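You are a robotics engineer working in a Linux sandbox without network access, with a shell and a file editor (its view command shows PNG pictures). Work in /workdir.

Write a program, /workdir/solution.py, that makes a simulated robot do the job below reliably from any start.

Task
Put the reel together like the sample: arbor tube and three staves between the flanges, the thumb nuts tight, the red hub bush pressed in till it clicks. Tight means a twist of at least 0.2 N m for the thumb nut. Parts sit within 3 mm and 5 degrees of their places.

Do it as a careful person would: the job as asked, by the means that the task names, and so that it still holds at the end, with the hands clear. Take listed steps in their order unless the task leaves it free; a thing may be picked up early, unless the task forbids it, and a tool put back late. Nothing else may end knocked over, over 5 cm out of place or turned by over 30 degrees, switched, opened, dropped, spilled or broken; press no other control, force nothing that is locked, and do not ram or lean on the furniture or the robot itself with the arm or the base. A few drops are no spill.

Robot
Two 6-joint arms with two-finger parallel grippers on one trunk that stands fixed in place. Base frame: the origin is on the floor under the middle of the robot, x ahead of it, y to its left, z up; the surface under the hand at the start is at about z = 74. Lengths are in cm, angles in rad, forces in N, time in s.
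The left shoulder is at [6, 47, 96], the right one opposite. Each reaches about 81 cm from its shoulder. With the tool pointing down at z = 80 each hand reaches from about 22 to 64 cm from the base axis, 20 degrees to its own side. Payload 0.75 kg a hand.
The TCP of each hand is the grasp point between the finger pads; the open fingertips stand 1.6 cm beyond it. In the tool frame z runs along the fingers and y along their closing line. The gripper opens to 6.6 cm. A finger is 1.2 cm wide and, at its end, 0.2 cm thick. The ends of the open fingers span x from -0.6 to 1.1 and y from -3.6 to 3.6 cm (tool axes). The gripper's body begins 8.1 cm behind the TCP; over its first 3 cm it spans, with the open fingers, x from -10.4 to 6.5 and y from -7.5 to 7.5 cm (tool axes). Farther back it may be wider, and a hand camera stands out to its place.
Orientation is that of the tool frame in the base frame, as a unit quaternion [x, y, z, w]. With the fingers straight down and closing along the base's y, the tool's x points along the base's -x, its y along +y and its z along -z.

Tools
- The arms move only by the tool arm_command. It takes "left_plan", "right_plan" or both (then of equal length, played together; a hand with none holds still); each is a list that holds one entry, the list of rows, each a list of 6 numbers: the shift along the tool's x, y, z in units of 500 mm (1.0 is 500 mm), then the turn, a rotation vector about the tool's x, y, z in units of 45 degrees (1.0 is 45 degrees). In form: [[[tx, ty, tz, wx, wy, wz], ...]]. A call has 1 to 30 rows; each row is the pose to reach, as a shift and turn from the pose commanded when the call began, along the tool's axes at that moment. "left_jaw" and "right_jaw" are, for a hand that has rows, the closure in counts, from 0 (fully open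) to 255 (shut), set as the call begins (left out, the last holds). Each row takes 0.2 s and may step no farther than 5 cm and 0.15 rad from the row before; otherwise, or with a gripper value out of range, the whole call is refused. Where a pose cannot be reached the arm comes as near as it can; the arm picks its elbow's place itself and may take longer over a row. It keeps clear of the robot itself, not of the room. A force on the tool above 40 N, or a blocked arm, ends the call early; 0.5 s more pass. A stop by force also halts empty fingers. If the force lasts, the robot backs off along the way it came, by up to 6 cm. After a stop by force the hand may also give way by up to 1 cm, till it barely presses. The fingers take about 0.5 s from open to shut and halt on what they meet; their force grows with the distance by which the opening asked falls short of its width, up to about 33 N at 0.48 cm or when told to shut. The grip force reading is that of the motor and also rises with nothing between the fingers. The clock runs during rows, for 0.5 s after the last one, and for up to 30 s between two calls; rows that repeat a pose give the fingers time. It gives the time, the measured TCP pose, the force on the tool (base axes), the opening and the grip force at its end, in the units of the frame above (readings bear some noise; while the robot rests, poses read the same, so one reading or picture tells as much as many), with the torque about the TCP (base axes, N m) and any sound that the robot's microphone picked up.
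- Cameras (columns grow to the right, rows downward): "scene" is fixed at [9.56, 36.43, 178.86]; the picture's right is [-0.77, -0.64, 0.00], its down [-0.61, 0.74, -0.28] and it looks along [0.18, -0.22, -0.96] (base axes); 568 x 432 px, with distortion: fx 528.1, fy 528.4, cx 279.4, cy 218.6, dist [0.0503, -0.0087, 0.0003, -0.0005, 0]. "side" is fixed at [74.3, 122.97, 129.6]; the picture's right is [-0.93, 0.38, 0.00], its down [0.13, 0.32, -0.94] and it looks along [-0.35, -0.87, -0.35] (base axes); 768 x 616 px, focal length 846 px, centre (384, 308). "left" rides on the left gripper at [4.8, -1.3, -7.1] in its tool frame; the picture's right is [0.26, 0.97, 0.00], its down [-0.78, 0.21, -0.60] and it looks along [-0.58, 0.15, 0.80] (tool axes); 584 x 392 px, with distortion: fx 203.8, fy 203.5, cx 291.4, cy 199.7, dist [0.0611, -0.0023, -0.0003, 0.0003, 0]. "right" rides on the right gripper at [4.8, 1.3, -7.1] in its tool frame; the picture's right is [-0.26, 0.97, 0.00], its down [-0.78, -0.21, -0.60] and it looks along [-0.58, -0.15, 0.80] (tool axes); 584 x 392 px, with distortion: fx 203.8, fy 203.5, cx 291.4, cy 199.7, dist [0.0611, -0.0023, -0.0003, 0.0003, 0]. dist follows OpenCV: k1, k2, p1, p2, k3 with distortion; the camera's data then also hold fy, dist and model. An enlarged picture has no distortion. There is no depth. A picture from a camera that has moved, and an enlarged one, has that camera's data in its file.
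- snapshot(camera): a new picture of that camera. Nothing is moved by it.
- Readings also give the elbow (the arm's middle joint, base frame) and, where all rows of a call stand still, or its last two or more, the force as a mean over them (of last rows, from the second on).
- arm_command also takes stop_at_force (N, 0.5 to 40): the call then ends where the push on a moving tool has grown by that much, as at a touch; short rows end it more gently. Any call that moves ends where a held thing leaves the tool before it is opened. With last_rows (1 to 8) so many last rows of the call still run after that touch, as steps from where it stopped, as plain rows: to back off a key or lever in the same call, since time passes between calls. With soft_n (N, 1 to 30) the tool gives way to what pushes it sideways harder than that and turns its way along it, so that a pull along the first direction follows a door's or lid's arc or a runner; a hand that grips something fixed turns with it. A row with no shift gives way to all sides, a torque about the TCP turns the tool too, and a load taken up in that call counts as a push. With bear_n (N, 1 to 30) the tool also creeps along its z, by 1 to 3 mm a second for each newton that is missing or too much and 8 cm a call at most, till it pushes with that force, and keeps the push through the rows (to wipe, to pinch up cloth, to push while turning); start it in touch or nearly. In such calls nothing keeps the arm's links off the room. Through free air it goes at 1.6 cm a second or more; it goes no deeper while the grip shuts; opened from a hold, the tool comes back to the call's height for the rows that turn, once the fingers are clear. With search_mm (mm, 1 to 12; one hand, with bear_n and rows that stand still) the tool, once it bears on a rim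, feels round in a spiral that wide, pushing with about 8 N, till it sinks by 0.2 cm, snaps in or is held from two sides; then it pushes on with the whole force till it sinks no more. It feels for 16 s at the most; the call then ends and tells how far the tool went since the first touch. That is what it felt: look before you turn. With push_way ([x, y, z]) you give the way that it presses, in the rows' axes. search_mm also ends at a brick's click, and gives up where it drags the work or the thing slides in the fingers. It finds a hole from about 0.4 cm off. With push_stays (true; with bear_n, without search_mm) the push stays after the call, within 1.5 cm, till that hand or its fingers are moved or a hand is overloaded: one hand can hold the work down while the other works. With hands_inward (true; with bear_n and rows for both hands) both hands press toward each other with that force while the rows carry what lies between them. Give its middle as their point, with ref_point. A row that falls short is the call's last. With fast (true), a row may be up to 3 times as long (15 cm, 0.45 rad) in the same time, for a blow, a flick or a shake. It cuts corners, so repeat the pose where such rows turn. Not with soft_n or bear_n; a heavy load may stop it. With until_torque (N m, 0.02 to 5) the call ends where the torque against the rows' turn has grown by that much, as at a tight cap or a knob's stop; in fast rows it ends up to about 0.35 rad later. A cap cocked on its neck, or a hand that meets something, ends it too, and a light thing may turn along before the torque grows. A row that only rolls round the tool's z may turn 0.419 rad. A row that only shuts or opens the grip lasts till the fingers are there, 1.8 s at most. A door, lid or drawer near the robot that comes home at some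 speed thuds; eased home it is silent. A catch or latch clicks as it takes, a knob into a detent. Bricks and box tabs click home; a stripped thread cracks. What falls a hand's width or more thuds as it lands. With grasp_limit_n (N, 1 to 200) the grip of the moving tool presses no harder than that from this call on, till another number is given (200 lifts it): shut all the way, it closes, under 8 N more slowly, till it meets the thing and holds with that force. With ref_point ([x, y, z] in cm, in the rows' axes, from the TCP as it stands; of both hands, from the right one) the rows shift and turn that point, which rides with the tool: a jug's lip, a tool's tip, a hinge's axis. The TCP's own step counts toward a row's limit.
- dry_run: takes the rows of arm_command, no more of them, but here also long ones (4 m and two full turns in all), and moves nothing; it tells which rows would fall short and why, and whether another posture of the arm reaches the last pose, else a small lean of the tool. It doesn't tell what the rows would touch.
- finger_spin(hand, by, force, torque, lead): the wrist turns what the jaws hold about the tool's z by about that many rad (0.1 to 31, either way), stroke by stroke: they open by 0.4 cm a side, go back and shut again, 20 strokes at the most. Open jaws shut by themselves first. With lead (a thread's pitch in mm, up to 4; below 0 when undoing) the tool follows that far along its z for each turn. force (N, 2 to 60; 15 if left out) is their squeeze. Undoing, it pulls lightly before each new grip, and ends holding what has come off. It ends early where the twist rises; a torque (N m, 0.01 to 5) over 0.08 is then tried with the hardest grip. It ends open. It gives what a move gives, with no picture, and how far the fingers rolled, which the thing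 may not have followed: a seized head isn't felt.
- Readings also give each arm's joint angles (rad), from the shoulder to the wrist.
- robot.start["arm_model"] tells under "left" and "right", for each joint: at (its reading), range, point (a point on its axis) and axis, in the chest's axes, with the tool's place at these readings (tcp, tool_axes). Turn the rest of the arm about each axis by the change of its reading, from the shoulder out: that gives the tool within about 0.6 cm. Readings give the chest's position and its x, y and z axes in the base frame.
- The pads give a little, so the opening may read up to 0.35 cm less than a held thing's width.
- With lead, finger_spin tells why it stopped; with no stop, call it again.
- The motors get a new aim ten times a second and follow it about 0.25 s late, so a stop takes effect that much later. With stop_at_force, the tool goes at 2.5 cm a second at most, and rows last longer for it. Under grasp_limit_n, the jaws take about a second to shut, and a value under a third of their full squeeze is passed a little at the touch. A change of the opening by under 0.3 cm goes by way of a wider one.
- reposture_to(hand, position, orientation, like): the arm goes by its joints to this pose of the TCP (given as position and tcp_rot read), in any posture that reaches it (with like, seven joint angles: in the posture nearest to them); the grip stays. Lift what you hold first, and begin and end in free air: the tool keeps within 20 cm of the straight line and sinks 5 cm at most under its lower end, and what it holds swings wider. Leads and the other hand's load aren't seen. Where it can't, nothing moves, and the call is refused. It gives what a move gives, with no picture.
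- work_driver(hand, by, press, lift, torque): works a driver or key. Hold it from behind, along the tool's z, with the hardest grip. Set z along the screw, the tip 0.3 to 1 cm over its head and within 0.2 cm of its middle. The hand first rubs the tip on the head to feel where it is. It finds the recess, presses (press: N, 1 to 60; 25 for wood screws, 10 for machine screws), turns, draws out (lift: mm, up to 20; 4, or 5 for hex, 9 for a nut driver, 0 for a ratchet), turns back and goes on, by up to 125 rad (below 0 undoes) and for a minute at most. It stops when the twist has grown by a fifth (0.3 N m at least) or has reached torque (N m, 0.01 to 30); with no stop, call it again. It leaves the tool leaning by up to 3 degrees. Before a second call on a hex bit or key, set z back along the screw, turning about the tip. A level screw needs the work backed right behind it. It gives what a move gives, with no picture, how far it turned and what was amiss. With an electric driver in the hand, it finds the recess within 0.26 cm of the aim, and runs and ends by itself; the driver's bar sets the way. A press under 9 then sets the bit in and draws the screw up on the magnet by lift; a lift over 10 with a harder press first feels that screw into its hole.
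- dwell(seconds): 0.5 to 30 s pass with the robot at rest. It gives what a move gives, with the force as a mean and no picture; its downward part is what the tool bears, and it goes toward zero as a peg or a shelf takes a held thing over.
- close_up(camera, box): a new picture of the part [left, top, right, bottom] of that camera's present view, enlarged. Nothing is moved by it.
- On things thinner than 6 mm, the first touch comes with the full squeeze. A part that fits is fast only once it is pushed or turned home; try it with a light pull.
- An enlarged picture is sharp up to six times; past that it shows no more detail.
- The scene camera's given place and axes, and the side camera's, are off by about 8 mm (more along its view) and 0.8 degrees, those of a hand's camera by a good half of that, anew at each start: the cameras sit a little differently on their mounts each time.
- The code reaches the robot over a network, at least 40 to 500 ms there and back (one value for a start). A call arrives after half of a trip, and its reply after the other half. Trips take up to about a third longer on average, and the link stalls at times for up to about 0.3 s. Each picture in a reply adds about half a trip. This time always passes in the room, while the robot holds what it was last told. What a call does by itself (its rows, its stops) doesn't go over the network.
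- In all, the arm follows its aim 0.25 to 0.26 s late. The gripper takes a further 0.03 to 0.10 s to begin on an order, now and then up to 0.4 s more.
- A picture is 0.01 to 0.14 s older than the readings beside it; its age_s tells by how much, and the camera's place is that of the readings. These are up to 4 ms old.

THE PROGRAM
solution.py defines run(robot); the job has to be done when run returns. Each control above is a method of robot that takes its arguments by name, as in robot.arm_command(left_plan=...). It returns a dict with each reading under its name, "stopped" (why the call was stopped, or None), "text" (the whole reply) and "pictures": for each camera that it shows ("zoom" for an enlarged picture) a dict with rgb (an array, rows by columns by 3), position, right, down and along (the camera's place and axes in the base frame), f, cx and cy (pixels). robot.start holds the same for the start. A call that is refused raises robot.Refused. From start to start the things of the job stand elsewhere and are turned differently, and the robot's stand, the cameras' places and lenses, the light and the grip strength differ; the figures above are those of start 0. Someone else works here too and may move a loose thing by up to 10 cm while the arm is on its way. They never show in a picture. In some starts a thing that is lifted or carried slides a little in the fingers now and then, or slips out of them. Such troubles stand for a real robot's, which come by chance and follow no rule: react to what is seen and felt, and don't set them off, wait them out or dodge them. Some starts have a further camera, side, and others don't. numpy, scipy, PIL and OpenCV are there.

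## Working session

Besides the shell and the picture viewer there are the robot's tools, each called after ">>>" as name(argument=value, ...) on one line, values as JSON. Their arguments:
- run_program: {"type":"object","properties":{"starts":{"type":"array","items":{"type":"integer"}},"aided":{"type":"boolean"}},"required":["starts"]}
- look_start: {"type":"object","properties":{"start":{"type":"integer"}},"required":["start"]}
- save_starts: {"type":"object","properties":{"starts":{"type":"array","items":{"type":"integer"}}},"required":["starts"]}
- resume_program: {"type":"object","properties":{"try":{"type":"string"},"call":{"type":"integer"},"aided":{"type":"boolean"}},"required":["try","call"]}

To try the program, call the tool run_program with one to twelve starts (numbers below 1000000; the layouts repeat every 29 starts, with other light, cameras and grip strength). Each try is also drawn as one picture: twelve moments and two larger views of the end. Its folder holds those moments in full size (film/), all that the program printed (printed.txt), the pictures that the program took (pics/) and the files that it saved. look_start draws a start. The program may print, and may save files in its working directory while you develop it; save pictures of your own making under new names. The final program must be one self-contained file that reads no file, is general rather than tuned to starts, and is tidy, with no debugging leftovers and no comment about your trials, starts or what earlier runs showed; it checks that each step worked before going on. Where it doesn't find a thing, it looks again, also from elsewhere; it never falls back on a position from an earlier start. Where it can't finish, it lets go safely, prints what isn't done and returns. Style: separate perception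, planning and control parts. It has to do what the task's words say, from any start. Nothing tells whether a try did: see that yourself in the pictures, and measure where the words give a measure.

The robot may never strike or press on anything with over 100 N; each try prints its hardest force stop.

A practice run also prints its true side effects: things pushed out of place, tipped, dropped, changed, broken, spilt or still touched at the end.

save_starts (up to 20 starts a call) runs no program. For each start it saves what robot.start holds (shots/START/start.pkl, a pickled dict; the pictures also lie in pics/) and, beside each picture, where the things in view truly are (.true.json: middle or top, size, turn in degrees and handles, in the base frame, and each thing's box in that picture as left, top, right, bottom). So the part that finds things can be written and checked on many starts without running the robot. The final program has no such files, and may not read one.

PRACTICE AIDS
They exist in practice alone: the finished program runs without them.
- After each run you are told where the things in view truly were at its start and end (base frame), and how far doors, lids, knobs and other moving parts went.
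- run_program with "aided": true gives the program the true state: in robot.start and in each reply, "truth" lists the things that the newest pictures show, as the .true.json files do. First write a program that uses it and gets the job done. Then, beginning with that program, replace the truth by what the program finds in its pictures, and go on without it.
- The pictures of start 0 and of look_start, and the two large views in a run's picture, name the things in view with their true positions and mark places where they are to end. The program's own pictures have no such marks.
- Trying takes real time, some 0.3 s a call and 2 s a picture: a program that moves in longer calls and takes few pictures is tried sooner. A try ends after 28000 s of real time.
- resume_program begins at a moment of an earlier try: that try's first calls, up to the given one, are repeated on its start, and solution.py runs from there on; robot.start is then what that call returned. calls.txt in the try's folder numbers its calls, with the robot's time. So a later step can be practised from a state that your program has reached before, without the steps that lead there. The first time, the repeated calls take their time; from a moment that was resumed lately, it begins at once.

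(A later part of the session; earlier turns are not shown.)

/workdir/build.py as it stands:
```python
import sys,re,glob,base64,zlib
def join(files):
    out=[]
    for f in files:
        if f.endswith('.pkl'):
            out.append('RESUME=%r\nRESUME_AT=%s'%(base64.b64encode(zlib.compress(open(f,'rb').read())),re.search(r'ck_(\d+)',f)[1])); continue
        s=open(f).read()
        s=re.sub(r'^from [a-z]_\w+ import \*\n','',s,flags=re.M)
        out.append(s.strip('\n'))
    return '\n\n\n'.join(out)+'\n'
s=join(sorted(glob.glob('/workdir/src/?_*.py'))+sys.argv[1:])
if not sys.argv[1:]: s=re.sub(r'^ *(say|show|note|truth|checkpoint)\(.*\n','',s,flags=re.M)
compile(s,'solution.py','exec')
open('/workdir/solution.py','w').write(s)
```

```bash
cd /workdir && awk '$2>1380' runs/056_start331/calls.txt | awk '{printf "%s %s %s; ", $1,$2,$4}' | fold -w 200; ls runs/056_start331/pics | tail -n 80 | grep png | tr '\n' ' '
```

```text
699 1380.3 arm_command; 700 1381.8 arm_command; 701 1384.2 arm_command; 702 1388.8 arm_command; 703 1388.9 close_up; 704 1389.3 close_up; 705 1398.0 close_up; 706 1408.6 close_up; 707 1414.1 arm_comma
nd; 708 1414.3 close_up; 709 1416.0 arm_command; 710 1417.3 arm_command; 711 1419.0 arm_command; 712 1419.1 close_up; 713 1420.7 arm_command; 714 1422.0 arm_command; 715 1423.3 arm_command; 716 1425.4
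 arm_command; 717 1427.3 arm_command; 718 1431.6 arm_command; 719 1431.9 close_up; 720 1435.1 arm_command; 721 1436.4 arm_command; 722 1437.7 arm_command; 723 1439.1 arm_command; 724 1439.4 close_up; 
725 1442.3 arm_command; 726 1443.6 arm_command; 727 1444.9 arm_command; 728 1446.2 arm_command; 729 1447.5 arm_command; 730 1448.8 arm_command; 731 1451.1 arm_command; 732 1451.3 close_up; 733 1454.8 
arm_command; 734 1455.0 close_up; 735 1457.9 arm_command; 736 1459.2 arm_command; 737 1461.7 arm_command; 738 1461.8 close_up; 739 1465.4 arm_command; 740 1465.6 close_up; 741 1468.5 arm_command; 742 
1469.9 arm_command; 743 1471.2 arm_command; 744 1472.5 arm_command; 745 1473.9 arm_command; 746 1475.2 arm_command; 747 1477.5 arm_command; 748 1477.8 close_up; 749 1481.3 arm_command; 750 1481.5 clos
e_up; 751 1484.4 arm_command; 752 1485.7 arm_command; 753 1487.0 arm_command; 754 1488.3 arm_command; 755 1489.6 arm_command; 756 1491.0 arm_command; 757 1493.3 arm_command; 758 1493.5 close_up; 759 1
497.0 arm_command; 760 1497.2 close_up; 761 1500.0 arm_command; 762 1501.3 arm_command; 763 1502.6 arm_command; 764 1503.9 arm_command; 765 1506.5 arm_command; 766 1506.7 close_up; 767 1510.2 arm_comm
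and; 768 1510.4 close_up; 769 1513.3 arm_command; 770 1514.6 arm_command; 771 1515.9 arm_command; 772 1517.2 arm_command; 773 1518.5 arm_command; 774 1521.0 arm_command; 775 1521.2 close_up; 776 1524.
7 arm_command; 777 1524.9 close_up; 778 1527.8 arm_command; 779 1529.2 arm_command; 780 1530.5 arm_command; 781 1533.0 arm_command; 782 1533.2 close_up; 783 1536.7 arm_command; 784 1536.9 close_up; 78
5 1539.7 arm_command; 786 1542.1 arm_command; 787 1542.3 close_up; 788 1545.9 arm_command; 789 1546.1 close_up; 790 1549.2 arm_command; 791 1550.5 arm_command; 792 1551.8 arm_command; 793 1553.1 arm_c
ommand; 794 1554.4 arm_command; 795 1556.9 arm_command; 796 1557.1 close_up; 797 1560.6 arm_command; 798 1561.0 close_up; 799 1563.8 arm_command; 800 1565.1 arm_command; 801 1567.5 arm_command; 802 15
67.7 close_up; 803 1571.1 arm_command; 804 1576.1 arm_command; 805 1576.3 close_up; 806 1578.7 arm_command; 807 1579.8 arm_command; 808 1581.3 arm_command; 809 1583.6 arm_command; 810 1587.9 arm_comma
nd; 811 1588.1 close_up; 812 1588.5 close_up; 813 1597.0 close_up; 814 1607.2 close_up; 815 1612.6 arm_command; 816 1612.8 close_up; 817 1614.4 arm_command; 818 1616.1 arm_command; 819 1616.3 close_up
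; 820 1617.9 arm_command; 821 1619.2 arm_command; 822 1620.5 arm_command; 823 1622.0 arm_command; 824 1623.3 arm_command; 825 1624.9 arm_command; 826 1626.8 arm_command; 827 1631.1 arm_command; 828 16
31.3 close_up; 829 1634.5 arm_command; 830 1635.8 arm_command; 831 1637.1 arm_command; 832 1638.4 arm_command; 833 1639.7 arm_command; 834 1641.0 arm_command; 835 1641.2 close_up; 836 1644.0 arm_comma
nd; 837 1645.4 arm_command; 838 1646.7 arm_command; 839 1648.1 arm_command; 840 1649.4 arm_command; 841 1651.0 arm_command; 842 1653.9 arm_command; 843 1654.1 close_up; 844 1657.5 arm_command; 845 165
7.7 close_up; 846 1660.4 arm_command; 847 1661.7 arm_command; 848 1663.0 arm_command; 849 1664.3 arm_command; 850 1665.6 arm_command; 851 1668.1 arm_command; 852 1668.3 close_up; 853 1671.2 arm_comman
d; 854 1672.3 arm_command; 855 1673.8 arm_command; 856 1676.1 arm_command; 857 1681.1 arm_command; 858 1684.6 arm_command; 859 1684.8 close_up; 860 1690.4 arm_command; 763_zoom.png 764_zoom.png 765_zoom.png 766_zoom.png 768_zoom.png 773_zoom.png 780_zoom.png 785_zoom.png 793_zoom.png 795_zoom.png 799_zoom.png 801_zoom.png 809_zoom.png 811_zoom.png 819_zoom.png 822_zoom.png 828_zoom.png 830_zoom.png 837_zoom.png 839_zoom.png 844_zoom.png 846_zoom.png 849_zoom.png 851_zoom.png 858_zoom.png 860_zoom.png 864_zoom.png 868_zoom.png 874_zoom.png 875_zoom.png 876_zoom.png 877_zoom.png 879_zoom.png 882_zoom.png 891_zoom.png 898_zoom.png 906_zoom.png 908_zoom.png 916_zoom.png 923_zoom.png 
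```

```bash
cd /workdir && cat dev/pn.py; python dev/pn.py 056:331:724 056:331:732 056:331:748 056:331:802 056:331:843 056:331:852
```

```text
import sys,glob,os
# picture file for a call number
def pic(run,call):
    n=0; k=0
    files=sorted(glob.glob(f'/workdir/runs/{run}/pics/*_zoom.png'),key=lambda f:int(os.path.basename(f).split('_')[0]))
    for l in open(f'/workdir/runs/{run}/calls.txt'):
        w=l.split()
        if w[0].isdigit() and 'close_up' in l:
            if int(w[0])>=call: return files[k]
            k+=1
if __name__=='__main__':
    sys.path.append('/workdir'); from mont import mont
    F=[pic(*(lambda a,s,c:(f'{a}_start{s}',int(c)))(*x.split(':'))) for x in sys.argv[1:]]; print(F)
    n=len(F); cols=1 if n==1 else 2 if n<=4 else 3
    mont(F,cols,'/workdir/view/a.png',{1:1,2:.8,3:.6}[cols])
['/workdir/runs/056_start331/pics/785_zoom.png', '/workdir/runs/056_start331/pics/793_zoom.png', '/workdir/runs/056_start331/pics/809_zoom.png', '/workdir/runs/056_start331/pics/864_zoom.png', '/workdir/runs/056_start331/pics/906_zoom.png', '/workdir/runs/056_start331/pics/916_zoom.png']
```

View /workdir/view/a.png

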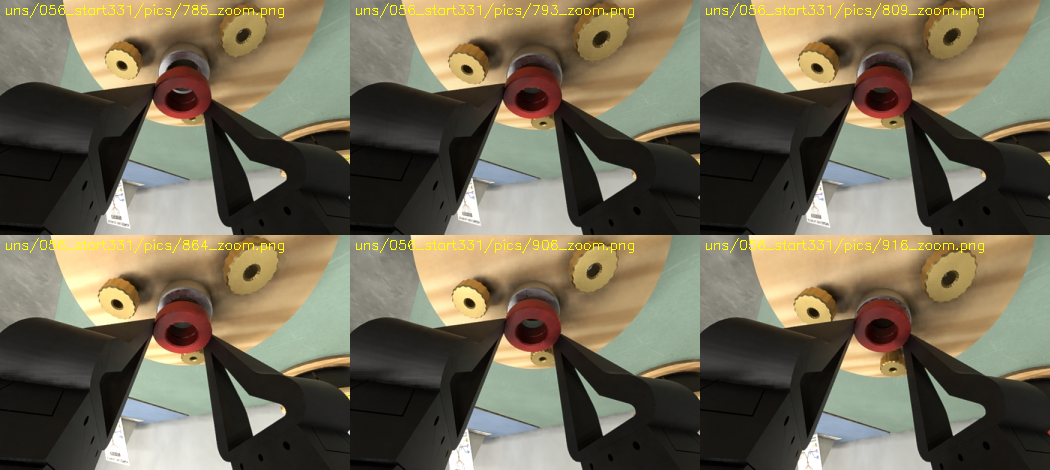

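```bash
cd /workdir && grep -l "does not go in" runs/04*/printed.txt runs/05*/printed.txt | while read f; do echo $f; grep "does not go in" $f | sort | uniq -c; done; cat dev/m3.py; cat dev/mm.py | head -40; cat dev/sp_sync.py; cat dev/m6.py
```

```text
runs/056_start331/printed.txt
      2 Trouble: the hub bush does not go in
def main(robot,job):
    job=job or Job(robot)
    try: job.work()
    except Exception: say(traceback.format_exc())
    job.finish()
import sys; sys.path.append('/workdir'); from mont import mont; import cv2
L=[a.split(':') for a in sys.argv[1:]]
n=len(L); cols=1 if n==1 else 2 if n<=4 else 3
mont([cv2.imread('/workdir/runs/%s_start%s/v%03d.jpg'%(a,s,int(k))) for a,s,k in L],cols,'/workdir/view/a.png',{1:1,2:.6,3:.45}[cols])
def SPOIL(job):
    r=job.robot.dwell(seconds=0.5)
    for arm in job.arms: arm.take(r); arm.in_step=False; arm.command=arm.rest_command()
    job.shaken=True
def print(*a): pass
def main(robot,job):
    job.bench.__dict__.setdefault('vacant',[]); [c.__dict__.setdefault('gains',1.0) for c in [job.scene,*job.cameras.values()]]; plain=Job.open_steps; n=sum(s[0].startswith('fit') for s in job.open_steps())
    def steps(self):
        s=plain(self); return s if sum(x[0].startswith('fit') for x in s)>=n or self.shaken or sys._getframe(1).f_lineno>LINE else []
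    import sys; LINE=Job.work.__code__.co_firstlineno+5
    Job.open_steps=steps
    if 'SPOIL' in globals(): SPOIL(job)
    try: job.work()
    except Exception: say(traceback.format_exc())
    job.finish()
```

```bash
cd /workdir && sed -n 1,330p solution.py
```

```text
"""Assembles the cable reel: tube, staves, upper flange, thumb nuts and hub bush.

Lengths are in cm, angles in rad, forces in N.  A pose is a 4 x 4 matrix.
"""
import contextlib
import functools
import itertools
import math
from collections import namedtuple

import cv2
import numpy as np
from scipy.optimize import least_squares
from scipy.spatial.transform import Rotation

# ======================================================================
# Geometry
# ======================================================================

UP = np.array([0.0, 0.0, 1.0])
THIRD = 2 * math.pi / 3


def rot(vector):
    return cv2.Rodrigues(np.asarray(vector, float))[0]


def rotvec(matrix):
    return Rotation.from_matrix(matrix[:3, :3]).as_rotvec()


def pose(position=(0, 0, 0), rotation=None):
    result = np.eye(4)
    result[:3, 3] = position
    if rotation is not None:
        result[:3, :3] = rotation
    return result


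def upright(x, y, z, yaw=0.0):
    return pose((x, y, z), rot(UP * yaw))


def inv(frame):
    return pose(-frame[:3, :3].T @ frame[:3, 3], frame[:3, :3].T)


def apply(frame, points):
    return np.asarray(points, float) @ frame[:3, :3].T + frame[:3, 3]


def shifted(frame, shift):
    return pose(frame[:3, 3] + shift, frame[:3, :3])


def raised(frame, height):
    return shifted(frame, UP * height)


def gap(goal, now):
    """Shift and turn, in base axes, that lead from one pose to another."""
    return np.r_[goal[:3, 3] - now[:3, 3], rotvec(goal[:3, :3] @ now[:3, :3].T)]


def between(start, end, share):
    step = gap(end, start) * share
    return pose(start[:3, 3] + step[:3], rot(step[3:]) @ start[:3, :3])


def squared_up(matrix):
    left, _, right = np.linalg.svd(matrix)
    return left @ right


def norm(vector):
    return float(np.linalg.norm(vector))


def unit(vectors):
    vectors = np.asarray(vectors, float)
    return vectors / np.maximum(np.linalg.norm(vectors, axis=-1, keepdims=True), 1e-12)


def wrap(angle, period=2 * math.pi):
    return (angle + period / 2) % period - period / 2


def heading(angle):
    return np.array([math.cos(angle), math.sin(angle), 0.0])


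def bearing(vector):
    return math.atan2(vector[1], vector[0])


def yaw_of(frame):
    return bearing(frame[:3, 0])


def tilt_of(frame):
    return math.acos(np.clip(frame[2, 2], -1, 1))


# ======================================================================
# Shapes of the parts
# ======================================================================


class Lathe:
    """A solid of revolution about a vertical axis, or a sector of one.

    The profile lists (radius, height, crease) counter-clockwise; crease is the weight of the
    corner as an edge where both its faces are seen.
    """

    def __init__(self, material, profile, at=(0, 0), half_span=None):
        self.material, self.half_span = material, half_span
        self.at = np.array([at[0], at[1], 0.0])
        profile = np.array(profile, float)
        self.corners, self.crease = profile[:, :2], profile[:, 2]
        self.sides = np.roll(self.corners, -1, 0) - self.corners
        self.normals = unit(self.sides[:, ::-1] * [1, -1])

    def edges(self, eye, spacing):
        """Rows of point, tangent, outward direction, weight, is-outline and corner number."""
        eye = eye - self.at
        rows = self._circles(eye, spacing) + self._uprights(eye, spacing)
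        rows = np.concatenate(rows) if rows else np.zeros((0, 12))
        rows[:, :3] += self.at
        return rows

    def _circles(self, eye, spacing):
        """The edges that run round the axis."""
        rows = []
        half = self.half_span or math.pi
        for i, (radius, height) in enumerate(self.corners):
            if radius == 0:
                continue
            count = int(np.clip(2 * half * radius / spacing, 12, 260))
            angle = ((np.arange(count) + 0.5) / count * 2 - 1) * half
            out = np.c_[np.cos(angle), np.sin(angle), np.zeros(count)]
            sight = np.c_[out @ eye - radius, np.full(count, eye[2] - height)]
            before, after = self.normals[i - 1], self.normals[i]
            seen_before, seen_after = sight @ before > 0, sight @ after > 0
            convex = before[0] * after[1] - before[1] * after[0] > 0
            outline = (seen_before != seen_after) & convex
            weight = np.where(outline, 1.0, self.crease[i] * (seen_before & seen_after))
            away = unit(before + after)
            rows.append(np.c_[out * radius + UP * height, np.cross(UP, out), out * away[0] + UP * away[1],
                              weight, outline, np.full(count, i)][weight > 0])
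        return rows

    def _uprights(self, eye, spacing):
        """The edges that run along the axis: the outlines of walls and the ends of a sector."""
        rows = []
        distance = math.hypot(eye[0], eye[1])
        for i, ((radius, height), (step, rise)) in enumerate(zip(self.corners, self.sides)):
            if step != 0 or radius == 0:
                continue
            lines = []
            if rise > 0 and distance > radius:
                for sign in (-1, 1):
                    angle = wrap(bearing(eye) + sign * math.acos(radius / distance))
                    if abs(angle) < (self.half_span or 4):
                        lines.append((heading(angle), heading(angle)))
            for sign in (-1, 1) if self.half_span else ():
                out = heading(sign * self.half_span)
                face, end = out * np.sign(rise), np.cross(UP, out) * sign
                sight = eye - out * radius
                if (sight @ face > 0) != (sight @ end > 0):
                    lines.append((out, unit(face + end)))
            steep = distance / max(norm(eye - UP * height), 1e-6)
            count = int(np.clip(abs(rise) * steep / spacing, 1, 40))
            for out, away in lines:
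                points = out * radius + np.outer(height + rise * (np.arange(count) + 0.5) / count, UP)
                rows.append(np.c_[points, np.tile(np.r_[UP, away, 1, 1, 100 + i], (count, 1))])
        return rows

    def hides(self, eye, points):
        """Tells for each point whether this solid lies between it and the eye."""
        start, ray = points - self.at, eye - points
        flat = np.maximum((ray[:, :2] ** 2).sum(1), 1e-9)
        lean = (start[:, :2] * ray[:, :2]).sum(1)
        off = (start[:, :2] ** 2).sum(1)
        nearest = np.clip(-lean / flat, 0, 1)
        close = off + 2 * lean * nearest + flat * nearest ** 2 < self.corners[:, 0].max() ** 2
        hidden = np.zeros(len(points), bool)
        if not close.any():
            return hidden
        start, ray = start[close], ray[close]
        flat, lean, off = flat[close, None], lean[close, None], off[close, None]
        (r0, z0), (dr, dz) = self.corners.T, self.sides.T
        base, slope = r0 * dz + dr * (start[:, 2:] - z0), dr * ray[:, 2:]
        a, b, c = flat * dz ** 2 - slope ** 2, lean * dz ** 2 - base * slope, off * dz ** 2 - base ** 2
        with np.errstate(invalid="ignore", divide="ignore"):
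            root = np.sqrt(np.where(dz == 0, 0, b * b - a * c))
            for t in ((-b + root) / a, (-b - root) / a):
                x, y, z = (start[:, k:k + 1] + t * ray[:, k:k + 1] for k in range(3))
                share = np.where(dz == 0, (np.hypot(x, y) - r0) / dr, (z - z0) / dz)
                hit = (t > 0) & (t < 1) & (share >= 0) & (share <= 1)
                if self.half_span:
                    hit &= np.abs(np.arctan2(y, x)) < self.half_span
                hidden[close] |= hit.any(1)
        return hidden

    def distance(self, points):
        """How far points lie outside the ring, or sector of a ring, that bounds this solid."""
        points = points - self.at
        radius, past = np.hypot(points[:, 0], points[:, 1]), 0.0
        if self.half_span:
            past = np.maximum(np.abs(np.arctan2(points[:, 1], points[:, 0])) - self.half_span, 0)
        section = np.c_[radius * np.cos(past), points[:, 2]]
        outside = section - np.clip(section, self.corners.min(0), self.corners.max(0))
        return np.sqrt((outside ** 2).sum(1) + (radius * np.sin(past)) ** 2)


class Shape:
    """A rigid part.

    Its period is the turn about z that leaves it the same (0 for any turn).  Its tilts are the
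    degrees about y at which it may come to rest, by itself or leaning on something.
    """

    def __init__(self, name, solids, radius, weight, period=0.0, tilts=(0,), reversible=False):
        self.name, self.solids, self.radius, self.weight = name, solids, radius, weight
        self.period, self.tilts, self.reversible = period, tilts, reversible
        self.height = max(solid.corners[:, 1].max() for solid in solids)
        self.middle = UP * solids[0].corners[:, 1].max() / 2
        self.material = solids[0].material
        self.hull = np.array([solid.at + heading(angle) * r + UP * z for solid in solids for r, z in solid.corners
                              for angle in np.linspace(-1, 1, 17) * (solid.half_span or math.pi)])

    def edges(self, eye, spacing):
        rows = [solid.edges(eye, spacing) for solid in self.solids]
        return np.concatenate([np.c_[part, np.full(len(part), MATERIALS.index(solid.material)), np.full(len(part), i)]
                               for i, (solid, part) in enumerate(zip(self.solids, rows))])

    def hides(self, eye, points):
        return np.any([solid.hides(eye, points) for solid in self.solids], axis=0)

    def distance(self, points):
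        return np.min([solid.distance(points) for solid in self.solids], axis=0)

    def resting(self, spot, yaw=0.0, tilt=0, spin=0):
        """Its pose when it rests with its middle over a spot."""
        turn = rot(UP * yaw) @ rot((0, math.radians(tilt), 0)) @ rot(UP * math.radians(spin))
        middle = turn @ self.middle
        return pose(np.subtract(spot, (middle[0], middle[1], (self.hull @ turn[2]).min())), turn)

    def like_poses(self, place):
        """The poses in which it looks the same."""
        ways = [place] + [place @ pose(2 * self.middle, rot((math.pi, 0, 0)))] * self.reversible
        return [way @ upright(0, 0, 0, yaw) for way in ways for yaw in np.arange(0, 6.28, self.period or math.pi / 12)]


class Hole(Lathe):
    """The rim of a hole in a plate: it gives edges but hides nothing."""

    def __init__(self, radius, height, at):
        super().__init__("wood", [(radius, height, 1), (radius, height - 0.01, 0), (0, height - 0.01, 0)], at)
        self.normals = np.array([[-1.0, 0], [0, -1], [0, 1]])

    def edges(self, eye, spacing):
        rows = super().edges(eye, spacing / 2)
        return rows[rows[:, 11] == 0]

    def hides(self, eye, points):
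        return np.zeros(len(points), bool)


def sleeve(inner, outer, low, high, chamfer, crease=0.5):
    c = chamfer
    return [(inner + c, low, crease), (outer - c, low, 0), (outer, low + c, crease), (outer, high - c, crease),
            (outer - c, high, 0), (inner + c, high, 0), (inner, high - c, crease), (inner, low + c, 0)]


MATERIALS = ("wood", "black", "steel", "card", "brass", "red")
BLACK = MATERIALS.index("black")
TABLE = 74.0
PLATE = 0.9
ROD_CIRCLE = 5.0
ROD_TOP = 9.2
RECESS_FLOOR = 0.5
RODS = [heading(k * THIRD) * ROD_CIRCLE for k in range(3)]
ON_PLATE = PLATE + 0.015
ROD_PROFILE = [(0, ON_PLATE, 0), (0.28, ON_PLATE, 0), (0.28, 9.1, 0), (0.19, ROD_TOP, 0.5), (0, ROD_TOP, 0)]

LOWER = Shape("lower flange", [
    Lathe("wood", [(1.2, 0, 0), (9.9, 0, 0), (10, 0.08, 0), (10, 0.8, 0.5), (9.9, PLATE, 0), (1.95, PLATE, 0.5),
                   (1.95, RECESS_FLOOR, 0), (1.3, RECESS_FLOOR, 0), (1.2, 0.4, 0.5)]),
    Lathe("black", [(6.33, ON_PLATE, 0), (6.73, ON_PLATE, 0), (6.73, 1.18, 0), (6.33, 1.18, 0)]),
    *[Lathe("steel", ROD_PROFILE, rod) for rod in RODS]], radius=10.0, weight=2.5, period=THIRD)
UPPER = Shape("upper flange", [
    Lathe("wood", [(1.9, 0, 0), (10, 0, 0), (10, PLATE, 0.7), (1.9, PLATE, 0)]),
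    Lathe("steel", [(1.55, ON_PLATE, 0), (2.25, ON_PLATE, 0), (2.25, 2.4, 0.5), (2.15, 2.5, 0), (1.65, 2.5, 0),
                    (1.55, 2.4, 0.5)]),
    *[Hole(0.37, PLATE, rod) for rod in RODS]], radius=10.0, weight=2.0, period=THIRD, tilts=(0, 12, 24, 36))
TUBE = Shape("arbor tube", [Lathe("card", sleeve(1.45, 1.8, 0, 7.3, 0.1))],
             radius=1.8, weight=0.2, tilts=(0, 90, 15, 30, 45, 60, 75), reversible=True)
STAVE = Shape("stave", [
    Lathe("black", [(5.8, 0.01, 0), (6.2, 0.01, 0), (6.2, 5.99, 0.7), (5.8, 5.99, 0.7)], (-ROD_CIRCLE, 0),
          math.radians(58.5)),
    Lathe("black", sleeve(0.36, 0.85, 0, 6, 0.15))],
    radius=5.7, weight=0.4, period=2 * math.pi, tilts=(0, 90, -90), reversible=True)
NUT = Shape("thumb nut", [
    Lathe("brass", [(0.43, 0, 0), (0.7, 0, 0), (0.8, 0.1, 0), (0.8, 1.2, 0), (1.17, 1.2, 0), (1.275, 1.28, 0),
                    (1.275, 2.4, 0.5), (1.18, 2.5, 0), (0.43, 2.5, 0.5), (0.33, 2.4, 0), (0.33, 0.1, 0)])],
    radius=1.3, weight=0.5, tilts=(0, 90, 68, 180))
BUSH = Shape("hub bush", [
    Lathe("red", [(1.2, 0, 0), (1.4, 0, 0), (1.5, 0.1, 0), (1.5, 1.4, 0), (2.15, 1.4, 0), (2.15, 2.3, 0.5),
                  (2.05, 2.4, 0), (1.3, 2.4, 0), (1.2, 2.3, 0.5)])], radius=2.15, weight=0.2, tilts=(0, 65, 90, 180))

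# Where the parts go on the lower flange, in the order of assembly.
STACK_TOP = 2 * PLATE + STAVE.height
SEATS = {TUBE: [upright(0, 0, RECESS_FLOOR)],
         STAVE: [upright(rod[0], rod[1], PLATE, bearing(rod)) for rod in RODS],
         UPPER: [upright(0, 0, STACK_TOP - PLATE)],
         NUT: [upright(rod[0], rod[1], STACK_TOP) for rod in RODS],
         BUSH: [upright(0, 0, 8.0)]}
# Height of a part over its seat where it first meets the reel.
ENTRY = {TUBE: PLATE - RECESS_FLOOR, STAVE: ROD_TOP - PLATE, UPPER: ROD_TOP - STACK_TOP + PLATE,
         NUT: ROD_TOP - STACK_TOP, BUSH: 1.4}
# How far off its seat a part may be and count as fitted; nuts and the bush stand proud till they are fastened.
Leeway = namedtuple("Leeway", "aside above turn")
SEAT_LEEWAY = {TUBE: Leeway(0.3, 0.25, 0.08), STAVE: Leeway(0.2, 0.22, 0.042), UPPER: Leeway(0.25, 0.2, 0.025),
               NUT: Leeway(0.6, 1.7, 0.25), BUSH: Leeway(0.3, 1.0, 0.1)}


# ======================================================================
# Perception: fitting shapes to the edges in pictures
```

```bash
cd /workdir && rm -rf src_bak6 && cp -r src src_bak6 && python build.py dev/devkit.py dev/m3.py && df -h . | tail -1
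```

```text
/dev/vda        252G   17G   65G  21% /
```

>>> run_program(starts=[331,336,337,338,339,340,341,342,343,344,345,347])

```text
start 331: the program ran to its end; ended at 1312 s after 651 calls; force stops 0; side effects: none; picture: runs/057_start331/film.png
truly, at the start (base frame, cm): lower reel flange middle [52.0, -0.6, 78.6], turned -94.0 degrees; arbor tube middle [37.0, -18.7, 77.6], turned -57.0 degrees; upper reel flange middle [50.8, 28.8, 75.3], turned -54.0 degrees; barrel stave middle [48.0, -16.7, 77.0], turned 97.0 degrees; barrel stave middle [62.6, -15.4, 77.0], turned -82.0 degrees; barrel stave middle [57.9, -33.4, 77.0], turned 112.0 degrees; hub bush middle [33.8, 21.4, 75.2], turned -75.0 degrees; thumb nut middle [44.3, -26.8, 75.2], turned -91.0 degrees; thumb nut middle [33.7, -27.6, 75.2], turned -97.0 degrees; thumb nut middle [41.2, -32.4, 75.2], turned -105.0 degrees
truly, at the end (base frame, cm): lower reel flange middle [37.2, -4.8, 78.6], turned -98.0 degrees; arbor tube middle [37.2, -4.8, 78.0], turned -49.0 degrees; upper reel flange middle [37.2, -4.8, 82.1], turned -98.0 degrees; barrel stave middle [35.5, -0.6, 77.9], turned 112.0 degrees; barrel stave middle [41.8, -5.5, 77.9], turned -9.0 degrees; barrel stave middle [34.4, -8.5, 77.9], turned -127.0 degrees; hub bush middle [37.2, -4.8, 83.3], turned -83.0 degrees; thumb nut middle [35.3, -0.2, 83.0], turned -103.0 degrees; thumb nut middle [34.2, -8.8, 83.0], turned -121.0 degrees; thumb nut middle [42.2, -5.5, 83.0], turned -95.0 degrees

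start 336: the program ran to its end; ended at 1315 s after 618 calls; force stops 0; side effects: none; picture: runs/057_start336/film.png
truly, at the start (base frame, cm): lower reel flange middle [36.0, -2.1, 78.6], turned -94.0 degrees; arbor tube middle [37.7, -25.6, 77.6], turned -124.0 degrees; upper reel flange middle [45.3, 26.8, 75.3], turned -55.0 degrees; barrel stave middle [52.9, -19.1, 77.0], turned -74.0 degrees; barrel stave middle [47.9, -28.9, 77.0], turned 54.0 degrees; barrel stave middle [48.7, -41.6, 77.0], turned -118.0 degrees; hub bush middle [27.5, 17.1, 75.2], turned -94.0 degrees; thumb nut middle [25.2, -22.9, 75.2], turned -102.0 degrees; thumb nut middle [28.6, -32.9, 75.2], turned -127.0 degrees; thumb nut middle [25.6, -42.4, 75.2], turned 1.0 degrees
truly, at the end (base frame, cm): lower reel flange middle [35.6, -3.7, 78.6], turned -94.0 degrees; arbor tube middle [35.6, -3.7, 78.0], turned -99.0 degrees; upper reel flange middle [35.6, -3.8, 82.1], turned -94.0 degrees; barrel stave middle [33.1, -7.5, 77.9], turned -124.0 degrees; barrel stave middle [33.6, 0.4, 77.9], turned 118.0 degrees; barrel stave middle [40.1, -4.0, 77.9], turned -4.0 degrees; hub bush middle [35.6, -3.8, 83.3], turned -98.0 degrees; thumb nut middle [33.4, 0.8, 83.0], turned -88.0 degrees; thumb nut middle [32.8, -7.8, 83.0], turned -148.0 degrees; thumb nut middle [40.6, -4.0, 83.0], turned -5.0 degrees

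start 337: the program ran to its end; ended at 1507 s after 730 calls; force stops 0; side effects: none; picture: runs/057_start337/film.png
truly, at the start (base frame, cm): lower reel flange middle [48.2, -2.7, 78.6], turned -88.0 degrees; arbor tube middle [33.5, -20.2, 77.6], turned 59.0 degrees; upper reel flange middle [46.9, 29.2, 75.3], turned -54.0 degrees; barrel stave middle [63.6, -17.6, 77.0], turned 106.0 degrees; barrel stave middle [46.9, -21.3, 77.0], turned -101.0 degrees; barrel stave middle [55.4, -34.5, 77.0], turned -115.0 degrees; hub bush middle [30.6, 6.8, 75.2], turned -89.0 degrees; thumb nut middle [37.2, -28.9, 75.2], turned -84.0 degrees; thumb nut middle [41.9, -28.9, 75.2], turned -78.0 degrees; thumb nut middle [35.1, -37.8, 75.2], turned -145.0 degrees
truly, at the end (base frame, cm): lower reel flange middle [35.9, -8.9, 78.6], turned -98.0 degrees; arbor tube middle [35.9, -8.9, 78.0], turned 67.0 degrees; upper reel flange middle [35.9, -9.0, 82.1], turned -98.0 degrees; barrel stave middle [34.2, -4.7, 77.9], turned 112.0 degrees; barrel stave middle [40.5, -9.6, 77.9], turned -8.0 degrees; barrel stave middle [33.1, -12.6, 77.9], turned -128.0 degrees; hub bush middle [35.9, -9.0, 83.3], turned -97.0 degrees; thumb nut middle [32.8, -12.9, 83.0], turned -109.0 degrees; thumb nut middle [40.8, -9.7, 83.0], turned -98.0 degrees; thumb nut middle [34.0, -4.3, 83.0], turned -139.0 degrees

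start 338: the program ran to its end; ended at 1421 s after 713 calls; force stops 0; side effects: none; picture: runs/057_start338/film.png
truly, at the start (base frame, cm): lower reel flange middle [51.0, 6.8, 78.6], turned -174.0 degrees; arbor tube middle [35.9, -9.7, 77.6], turned -75.0 degrees; upper reel flange middle [58.8, 37.5, 75.3], turned -98.0 degrees; barrel stave middle [58.3, -8.8, 77.0], turned -104.0 degrees; barrel stave middle [61.2, -21.1, 77.0], turned -68.0 degrees; barrel stave middle [46.8, -29.3, 77.0], turned -35.0 degrees; hub bush middle [42.0, 26.1, 75.2], turned -98.0 degrees; thumb nut middle [45.1, -15.4, 75.2], turned -64.0 degrees; thumb nut middle [38.3, -24.8, 75.2], turned -79.0 degrees; thumb nut middle [39.0, -32.1, 75.2], turned -167.0 degrees
truly, at the end (base frame, cm): lower reel flange middle [41.4, -11.0, 78.6], turned 161.0 degrees; arbor tube middle [41.3, -11.0, 78.0], turned -79.0 degrees; upper reel flange middle [41.4, -11.0, 82.1], turned 160.0 degrees; barrel stave middle [39.8, -15.3, 77.9], turned -109.0 degrees; barrel stave middle [38.4, -7.5, 77.9], turned 131.0 degrees; barrel stave middle [45.8, -10.1, 77.9], turned 10.0 degrees; hub bush middle [41.4, -11.0, 83.3], turned -74.0 degrees; thumb nut middle [38.1, -7.2, 83.0], turned -157.0 degrees; thumb nut middle [39.7, -15.7, 83.0], turned -127.0 degrees; thumb nut middle [46.3, -10.1, 83.0], turned 161.0 degrees

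start 339: the program ran to its end; ended at 1261 s after 633 calls; force stops 0; side effects: none; picture: runs/057_start339/film.png
truly, at the start (base frame, cm): lower reel flange middle [50.8, 2.1, 78.6], turned 97.0 degrees; arbor tube middle [35.3, -7.8, 77.6], turned -83.0 degrees; upper reel flange middle [45.5, 25.9, 75.3], turned -99.0 degrees; barrel stave middle [49.5, -15.4, 77.0], turned -80.0 degrees; barrel stave middle [52.5, -25.5, 77.0], turned -105.0 degrees; barrel stave middle [46.0, -36.1, 77.0], turned -71.0 degrees; hub bush middle [32.7, 8.6, 75.2], turned -102.0 degrees; thumb nut middle [33.6, -23.1, 75.2], turned 26.0 degrees; thumb nut middle [27.4, -23.7, 75.2], turned -77.0 degrees; thumb nut middle [35.8, -30.1, 75.2], turned -113.0 degrees
truly, at the end (base frame, cm): lower reel flange middle [32.0, -10.2, 78.6], turned 94.0 degrees; arbor tube middle [32.1, -10.2, 78.0], turned -94.0 degrees; upper reel flange middle [32.1, -10.3, 82.1], turned -145.0 degrees; barrel stave middle [27.5, -10.5, 77.9], turned -176.0 degrees; barrel stave middle [34.0, -6.0, 77.9], turned 65.0 degrees; barrel stave middle [34.7, -14.0, 77.9], turned -55.0 degrees; hub bush middle [32.1, -10.3, 83.3], turned -82.0 degrees; thumb nut middle [34.9, -14.4, 83.0], turned -42.0 degrees; thumb nut middle [34.2, -5.7, 83.0], turned -104.0 degrees; thumb nut middle [27.0, -10.6, 83.0], turned -122.0 degrees

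start 340: the program ran to its end; ended at 1506 s after 658 calls; force stops 0; side effects: none; picture: runs/057_start340/film.png
truly, at the start (base frame, cm): lower reel flange middle [52.2, -1.2, 78.6], turned -101.0 degrees; arbor tube middle [43.2, -21.9, 77.6], turned -107.0 degrees; upper reel flange middle [49.5, 26.0, 75.3], turned -84.0 degrees; barrel stave middle [61.1, -22.8, 77.0], turned -98.0 degrees; barrel stave middle [52.0, -30.8, 77.0], turned -100.0 degrees; barrel stave middle [52.9, -45.0, 77.0], turned 2.0 degrees; hub bush middle [33.5, 10.5, 75.2], turned -84.0 degrees; thumb nut middle [37.7, -28.9, 75.2], turned -56.0 degrees; thumb nut middle [43.4, -34.6, 75.2], turned -91.0 degrees; thumb nut middle [32.6, -39.5, 75.2], turned 42.0 degrees
truly, at the end (base frame, cm): lower reel flange middle [39.1, -10.3, 78.6], turned -127.0 degrees; arbor tube middle [39.1, -10.3, 78.0], turned -99.0 degrees; upper reel flange middle [39.2, -10.3, 82.1], turned -127.0 degrees; barrel stave middle [39.7, -5.7, 77.9], turned 82.0 degrees; barrel stave middle [34.9, -12.0, 77.9], turned -158.0 degrees; barrel stave middle [42.8, -13.1, 77.9], turned -37.0 degrees; hub bush middle [39.2, -10.3, 83.3], turned -60.0 degrees; thumb nut middle [43.1, -13.3, 83.0], turned -34.0 degrees; thumb nut middle [39.7, -5.3, 83.0], turned -112.0 degrees; thumb nut middle [34.5, -12.3, 83.0], turned 34.0 degrees

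start 341: the program ran to its end; ended at 1291 s after 678 calls; force stops 0; side effects: none; picture: runs/057_start341/film.png
truly, at the start (base frame, cm): lower reel flange middle [53.8, 0.2, 78.6], turned -83.0 degrees; arbor tube middle [38.3, -9.6, 77.6], turned -139.0 degrees; upper reel flange middle [52.5, 27.0, 75.3], turned -67.0 degrees; barrel stave middle [54.0, -18.7, 77.0], turned -77.0 degrees; barrel stave middle [49.9, -28.0, 77.0], turned -86.0 degrees; barrel stave middle [56.9, -35.1, 77.0], turned -98.0 degrees; hub bush middle [38.1, 6.6, 75.2], turned -111.0 degrees; thumb nut middle [38.3, -19.4, 75.2], turned -89.0 degrees; thumb nut middle [34.0, -27.3, 75.2], turned 170.0 degrees; thumb nut middle [31.9, -37.4, 75.2], turned -72.0 degrees
truly, at the end (base frame, cm): lower reel flange middle [40.4, -10.3, 78.6], turned -107.0 degrees; arbor tube middle [40.4, -10.4, 78.0], turned -141.0 degrees; upper reel flange middle [40.4, -10.4, 82.1], turned -107.0 degrees; barrel stave middle [39.4, -5.8, 77.9], turned 103.0 degrees; barrel stave middle [44.8, -11.7, 77.9], turned -17.0 degrees; barrel stave middle [37.1, -13.4, 77.9], turned -137.0 degrees; hub bush middle [40.4, -10.4, 83.3], turned -158.0 degrees; thumb nut middle [45.2, -11.8, 83.0], turned -152.0 degrees; thumb nut middle [36.7, -13.7, 83.0], turned 153.0 degrees; thumb nut middle [39.2, -5.5, 83.0], turned -90.0 degrees

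start 342: the program ran to its end; ended at 1324 s after 690 calls; force stops 0; side effects: none; picture: runs/057_start342/film.png
truly, at the start (base frame, cm): lower reel flange middle [48.5, -8.9, 78.6], turned -81.0 degrees; arbor tube middle [30.4, -12.3, 77.6], turned 87.0 degrees; upper reel flange middle [47.5, 17.6, 75.3], turned -60.0 degrees; barrel stave middle [48.3, -25.7, 77.0], turned -72.0 degrees; barrel stave middle [61.8, -24.1, 77.0], turned -93.0 degrees; barrel stave middle [37.4, -41.8, 77.0], turned -103.0 degrees; hub bush middle [28.3, 1.4, 75.2], turned -62.0 degrees; thumb nut middle [36.6, -30.9, 75.2], turned -60.0 degrees; thumb nut middle [25.8, -27.0, 75.2], turned -107.0 degrees; thumb nut middle [25.4, -36.6, 75.2], turned -76.0 degrees
truly, at the end (base frame, cm): lower reel flange middle [39.2, -8.6, 78.6], turned -77.0 degrees; arbor tube middle [39.2, -8.6, 78.0], turned 68.0 degrees; upper reel flange middle [39.2, -8.5, 82.1], turned -78.0 degrees; barrel stave middle [37.8, -13.0, 77.9], turned -108.0 degrees; barrel stave middle [36.0, -5.2, 77.9], turned 133.0 degrees; barrel stave middle [43.6, -7.6, 77.9], turned 12.0 degrees; hub bush middle [39.2, -8.5, 83.3], turned -49.0 degrees; thumb nut middle [44.1, -7.5, 83.0], turned -78.0 degrees; thumb nut middle [35.8, -4.9, 83.0], turned -124.0 degrees; thumb nut middle [37.7, -13.4, 83.0], turned -103.0 degrees

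start 343: the program ran to its end; ended at 1623 s after 730 calls; force stops 0; side effects: none; picture: runs/057_start343/film.png
truly, at the start (base frame, cm): lower reel flange middle [50.2, -3.8, 78.6], turned -100.0 degrees; arbor tube middle [32.6, -19.1, 77.6], turned -107.0 degrees; upper reel flange middle [50.0, 23.3, 75.3], turned -74.0 degrees; barrel stave middle [55.8, -20.6, 77.0], turned -107.0 degrees; barrel stave middle [59.2, -30.0, 77.0], turned -109.0 degrees; barrel stave middle [42.2, -37.8, 77.0], turned 75.0 degrees; hub bush middle [32.7, 7.1, 75.2], turned -67.0 degrees; thumb nut middle [42.7, -24.1, 75.2], turned 19.0 degrees; thumb nut middle [31.7, -31.2, 75.2], turned -61.0 degrees; thumb nut middle [42.2, -31.1, 75.2], turned 101.0 degrees
truly, at the end (base frame, cm): lower reel flange middle [37.3, -11.2, 78.6], turned -116.0 degrees; arbor tube middle [37.3, -11.2, 78.0], turned -111.0 degrees; upper reel flange middle [37.3, -11.2, 82.1], turned -116.0 degrees; barrel stave middle [33.5, -13.7, 77.9], turned -147.0 degrees; barrel stave middle [41.4, -13.3, 77.9], turned -26.0 degrees; barrel stave middle [37.0, -6.6, 77.9], turned 93.0 degrees; hub bush middle [37.3, -11.2, 83.3], turned -47.0 degrees; thumb nut middle [37.0, -6.2, 83.0], turned -82.0 degrees; thumb nut middle [33.1, -14.0, 83.0], turned -103.0 degrees; thumb nut middle [41.8, -13.5, 83.0], turned 75.0 degrees

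start 344: the program ran to its end; ended at 1370 s after 684 calls; force stops 0; side effects: none; picture: runs/057_start344/film.png
truly, at the start (base frame, cm): lower reel flange middle [40.8, 12.6, 78.6], turned -84.0 degrees; arbor tube middle [33.1, -7.8, 77.6], turned -80.0 degrees; upper reel flange middle [54.9, 39.5, 75.3], turned -55.0 degrees; barrel stave middle [57.4, -4.2, 77.0], turned 19.0 degrees; barrel stave middle [61.3, -16.3, 77.0], turned -86.0 degrees; barrel stave middle [49.3, -22.2, 77.0], turned -50.0 degrees; hub bush middle [26.5, 28.1, 75.2], turned -101.0 degrees; thumb nut middle [36.8, -2.3, 75.2], turned -73.0 degrees; thumb nut middle [37.7, -23.9, 75.2], turned -85.0 degrees; thumb nut middle [36.5, -13.3, 75.2], turned 131.0 degrees
truly, at the end (base frame, cm): lower reel flange middle [32.9, -7.2, 78.6], turned -82.0 degrees; arbor tube middle [32.9, -7.2, 78.0], turned -87.0 degrees; upper reel flange middle [32.9, -7.2, 82.1], turned -82.0 degrees; barrel stave middle [30.0, -3.5, 77.9], turned 127.0 degrees; barrel stave middle [31.1, -11.4, 77.9], turned -112.0 degrees; barrel stave middle [37.4, -6.6, 77.9], turned 8.0 degrees; hub bush middle [32.9, -7.2, 83.3], turned -78.0 degrees; thumb nut middle [30.9, -11.8, 83.0], turned -98.0 degrees; thumb nut middle [29.8, -3.3, 83.0], turned -93.0 degrees; thumb nut middle [37.8, -6.6, 83.0], turned 138.0 degrees

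start 345: the program ran to its end; ended at 1348 s after 675 calls; force stops 0; side effects: none; picture: runs/057_start345/film.png
truly, at the start (base frame, cm): lower reel flange middle [43.0, 4.1, 78.6], turned -83.0 degrees; arbor tube middle [21.0, -4.3, 77.6], turned -108.0 degrees; upper reel flange middle [43.8, 31.7, 75.3], turned -78.0 degrees; barrel stave middle [43.5, -10.8, 77.0], turned -91.0 degrees; barrel stave middle [56.5, -14.7, 77.0], turned -99.0 degrees; barrel stave middle [40.5, -20.6, 77.0], turned -84.0 degrees; hub bush middle [23.5, 19.9, 75.2], turned -83.0 degrees; thumb nut middle [21.6, -14.5, 75.2], turned -127.0 degrees; thumb nut middle [22.7, -21.9, 75.2], turned -109.0 degrees; thumb nut middle [29.2, -22.0, 75.2], turned -97.0 degrees
truly, at the end (base frame, cm): lower reel flange middle [34.8, -4.6, 78.6], turned -88.0 degrees; arbor tube middle [34.7, -4.6, 78.0], turned -42.0 degrees; upper reel flange middle [34.8, -4.6, 82.1], turned -88.0 degrees; barrel stave middle [32.4, -0.6, 77.9], turned 123.0 degrees; barrel stave middle [32.6, -8.6, 77.9], turned -117.0 degrees; barrel stave middle [39.4, -4.3, 77.9], turned 3.0 degrees; hub bush middle [34.8, -4.6, 83.3], turned 41.0 degrees; thumb nut middle [32.5, -9.0, 83.0], turned 68.0 degrees; thumb nut middle [32.1, -0.3, 83.0], turned -73.0 degrees; thumb nut middle [39.8, -4.3, 83.0], turned -166.0 degrees

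start 347: the program ran to its end; ended at 1540 s after 675 calls; force stops 0; side effects: none; picture: runs/057_start347/film.png
truly, at the start (base frame, cm): lower reel flange middle [51.6, -2.0, 78.6], turned -95.0 degrees; arbor tube middle [27.5, -16.1, 77.6], turned -114.0 degrees; upper reel flange middle [50.0, 26.3, 75.3], turned -50.0 degrees; barrel stave middle [51.5, -17.5, 77.0], turned -85.0 degrees; barrel stave middle [47.4, -26.2, 77.0], turned -121.0 degrees; barrel stave middle [39.3, -38.6, 77.0], turned -76.0 degrees; hub bush middle [28.3, 17.5, 75.2], turned -61.0 degrees; thumb nut middle [37.3, -22.3, 75.2], turned -110.0 degrees; thumb nut middle [31.3, -27.2, 75.2], turned -66.0 degrees; thumb nut middle [25.5, -24.1, 75.2], turned -110.0 degrees
truly, at the end (base frame, cm): lower reel flange middle [38.7, -7.5, 78.6], turned -101.0 degrees; arbor tube middle [38.7, -7.5, 78.0], turned -122.0 degrees; upper reel flange middle [38.7, -7.5, 82.1], turned -102.0 degrees; barrel stave middle [37.2, -3.1, 77.9], turned 109.0 degrees; barrel stave middle [35.7, -11.0, 77.9], turned -132.0 degrees; barrel stave middle [43.2, -8.3, 77.9], turned -12.0 degrees; hub bush middle [38.7, -7.5, 83.3], turned -28.0 degrees; thumb nut middle [35.4, -11.3, 83.0], turned -159.0 degrees; thumb nut middle [37.1, -2.8, 83.0], turned -81.0 degrees; thumb nut middle [43.6, -8.5, 83.0], turned -122.0 degrees
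```

```bash
cd /workdir && cp final_candidate5.py solution.py; cat L; ls runs/057_start331 | grep -v "^v[0-9]\|^ck" ; for d in runs/057_start*; do echo "== $d"; ./L $d | grep -i "trouble\|together\|not done\|Traceback" | cut -c1-160; done; ./L runs/057_start331 | tail -n 32 | cut -c1-220
```

```text
#!/bin/bash
# L [run-dir] : log of the newest run
d=${1:-$(ls -d /workdir/runs/* | tail -1)}; echo $d; sed 's/ sd \[[^]]*\]//; s/  */ /g' $d/log.txt | cut -c1-170
calls.txt
film
film.png
log.txt
notes.pkl
pics
printed.txt
solution.py
== runs/057_start331
== runs/057_start336
== runs/057_start337
[88] TROUBLE the arbor tube has slipped out
[90] TROUBLE a move stopped in row 1 (right hand): the held thing left the tool; the commanded pose is now the measured one
[206] TROUBLE a move stopped in row 15 (left hand): the held thing left the tool; the commanded pose is now the measured one
[229] TROUBLE a move stopped in row 6 (left hand): the held thing left the tool; the commanded pose is now the measured one
[373] TROUBLE the thumb nut is not where it was
== runs/057_start338
== runs/057_start339
[579] TROUBLE the hub bush is not where it was
== runs/057_start340
[304] TROUBLE the thumb nut is not where it was
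== runs/057_start341
== runs/057_start342
== runs/057_start343
[169] TROUBLE the stave is not where it was
== runs/057_start344
[144] TROUBLE the stave is not where it was
== runs/057_start345
[62] TROUBLE the stave is not where it was
[445] TROUBLE the thumb nut cannot be reached
== runs/057_start347
[607] v166 reel 0.88 [-0.002 -0.014 0.001 -0.001 -0.001 0.002] [0.62, 0.0, 0.0, 0.0, 0.0, 0.96, 0.88, 1.0, 0.85]
[607] v167 grip 0.89 [-0.027 -0.001 0.053 0.003 -0.01 0. ]
[613] over [-0. 0.06 -0.75]
[614] down [-0.11 0.29 0.17] [2.4, -3.9, 6.1]
[615] v168 reel 0.86 [ 0.036 -0.015 -0.014 0. -0.001 -0.002] [0.71, 0.0, 0.0, 0.0, 0.0, 0.96, 0.76, 0.79, 0.88]
[615] v169 grip 0.89 [ 0.032 -0.002 -0.061 -0.004 0.016 -0. ]
[615] seen hub bush [ 0.01 -0.33 -0.09] [-0.003 -0.002 0.004]
[617] v170 reel 0.87 [-0.031 0.004 0.012 -0.001 -0.001 0.001] [0.75, 0.0, 0.0, 0.0, 0.0, 0.95, 0.93, 0.0, 0.92]
[617] v171 grip 0.89 [-0.029 0.004 0.055 0.003 -0.016 0. ]
[621] over [ 0.01 -0.03 -0.23]
[622] down [-0.05 0.03 0.22] [-3.4, 7.8, 1.7]
[623] v172 reel 0.88 [-0.004 -0.002 -0.006 -0.001 -0.001 -0.001] [0.71, 0.0, 0.0, 0.0, 0.0, 0.97, 0.85, 0.78, 0.9]
[623] v173 grip 0.85 [ 0.019 -0.002 -0.045 -0.003 0.01 -0. ]
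[623] seen hub bush [ 0.1 -0.16 -0.19] [ 0.006 -0.003 0.005]
[625] v174 reel 0.88 [-0.004 0.058 0.025 -0.001 -0.001 0.003] [0.59, 0.0, 0.0, 0.0, 0.0, 0.94, 0.89, 0.88, 0.91]
[625] v175 grip 0.89 [-0.02 -0.003 0.045 0.003 -0.01 0. ]
[629] over [ 0.01 -0.06 -0.22]
[630] down [-0.11 0.07 0.45] [-2.7, 5.3, -1.8]
[631] v176 reel 0.88 [-0.006 -0.012 -0.011 -0.001 -0.001 -0.001] [0.79, 0.0, 0.0, 0.0, 0.0, 0.97, 0.82, 0.82, 0.92]
[631] v177 grip 0.90 [ 0.027 0.001 -0.061 -0.004 0.012 0. ]
[631] seen hub bush [ 0.07 0.03 -0.35] [ 0.007 -0.002 0.002]
[632] home [-0.02 -0.06 -0.2 ] [-4.7, 7.4, -0.1]
[638] v178 reel 0.90 [ 0.456 -0.098 -0.042 -0.001 -0.001 0.007] [0.88, 0.0, 0.0, 0.0, 0.0, 0.95, 0.87, 0.9, 0.93]
[638] v179 seat hub bush 0.81 [ 0.034 0.04 0.181 -0.003 0. 0. ] gain 0.43
[639] CHECKPOINT 1 False
[641] v180 reel 0.86 [-0.006 -0.02 0.038 -0. 0. 0.005] [0.62, 0.0, 0.0, 0.0, 0.0, 0.93, 0.85, 0.85, 0.86, 0.9]
[641] centre [ 0. 0.02 -2.15]
[644] EXTRA arm_command {'heard': 'snap'}
[645] press 8 [37.08 -4.95 84.68] [0.1, -1.2, 6.0] 3.1
[650] v181 reel 0.90 [ 0.017 -0.021 -0.065 -0.001 -0.002 -0.005] [0.88, 0.0, 0.0, 0.0, 0.0, 0.95, 0.88, 0.91, 0.94]
[650] v182 seat hub bush 0.95 [ 0.002 0.025 0.072 0.003 -0.001 -0. ] gain 0.48
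[651] RESULT []
```

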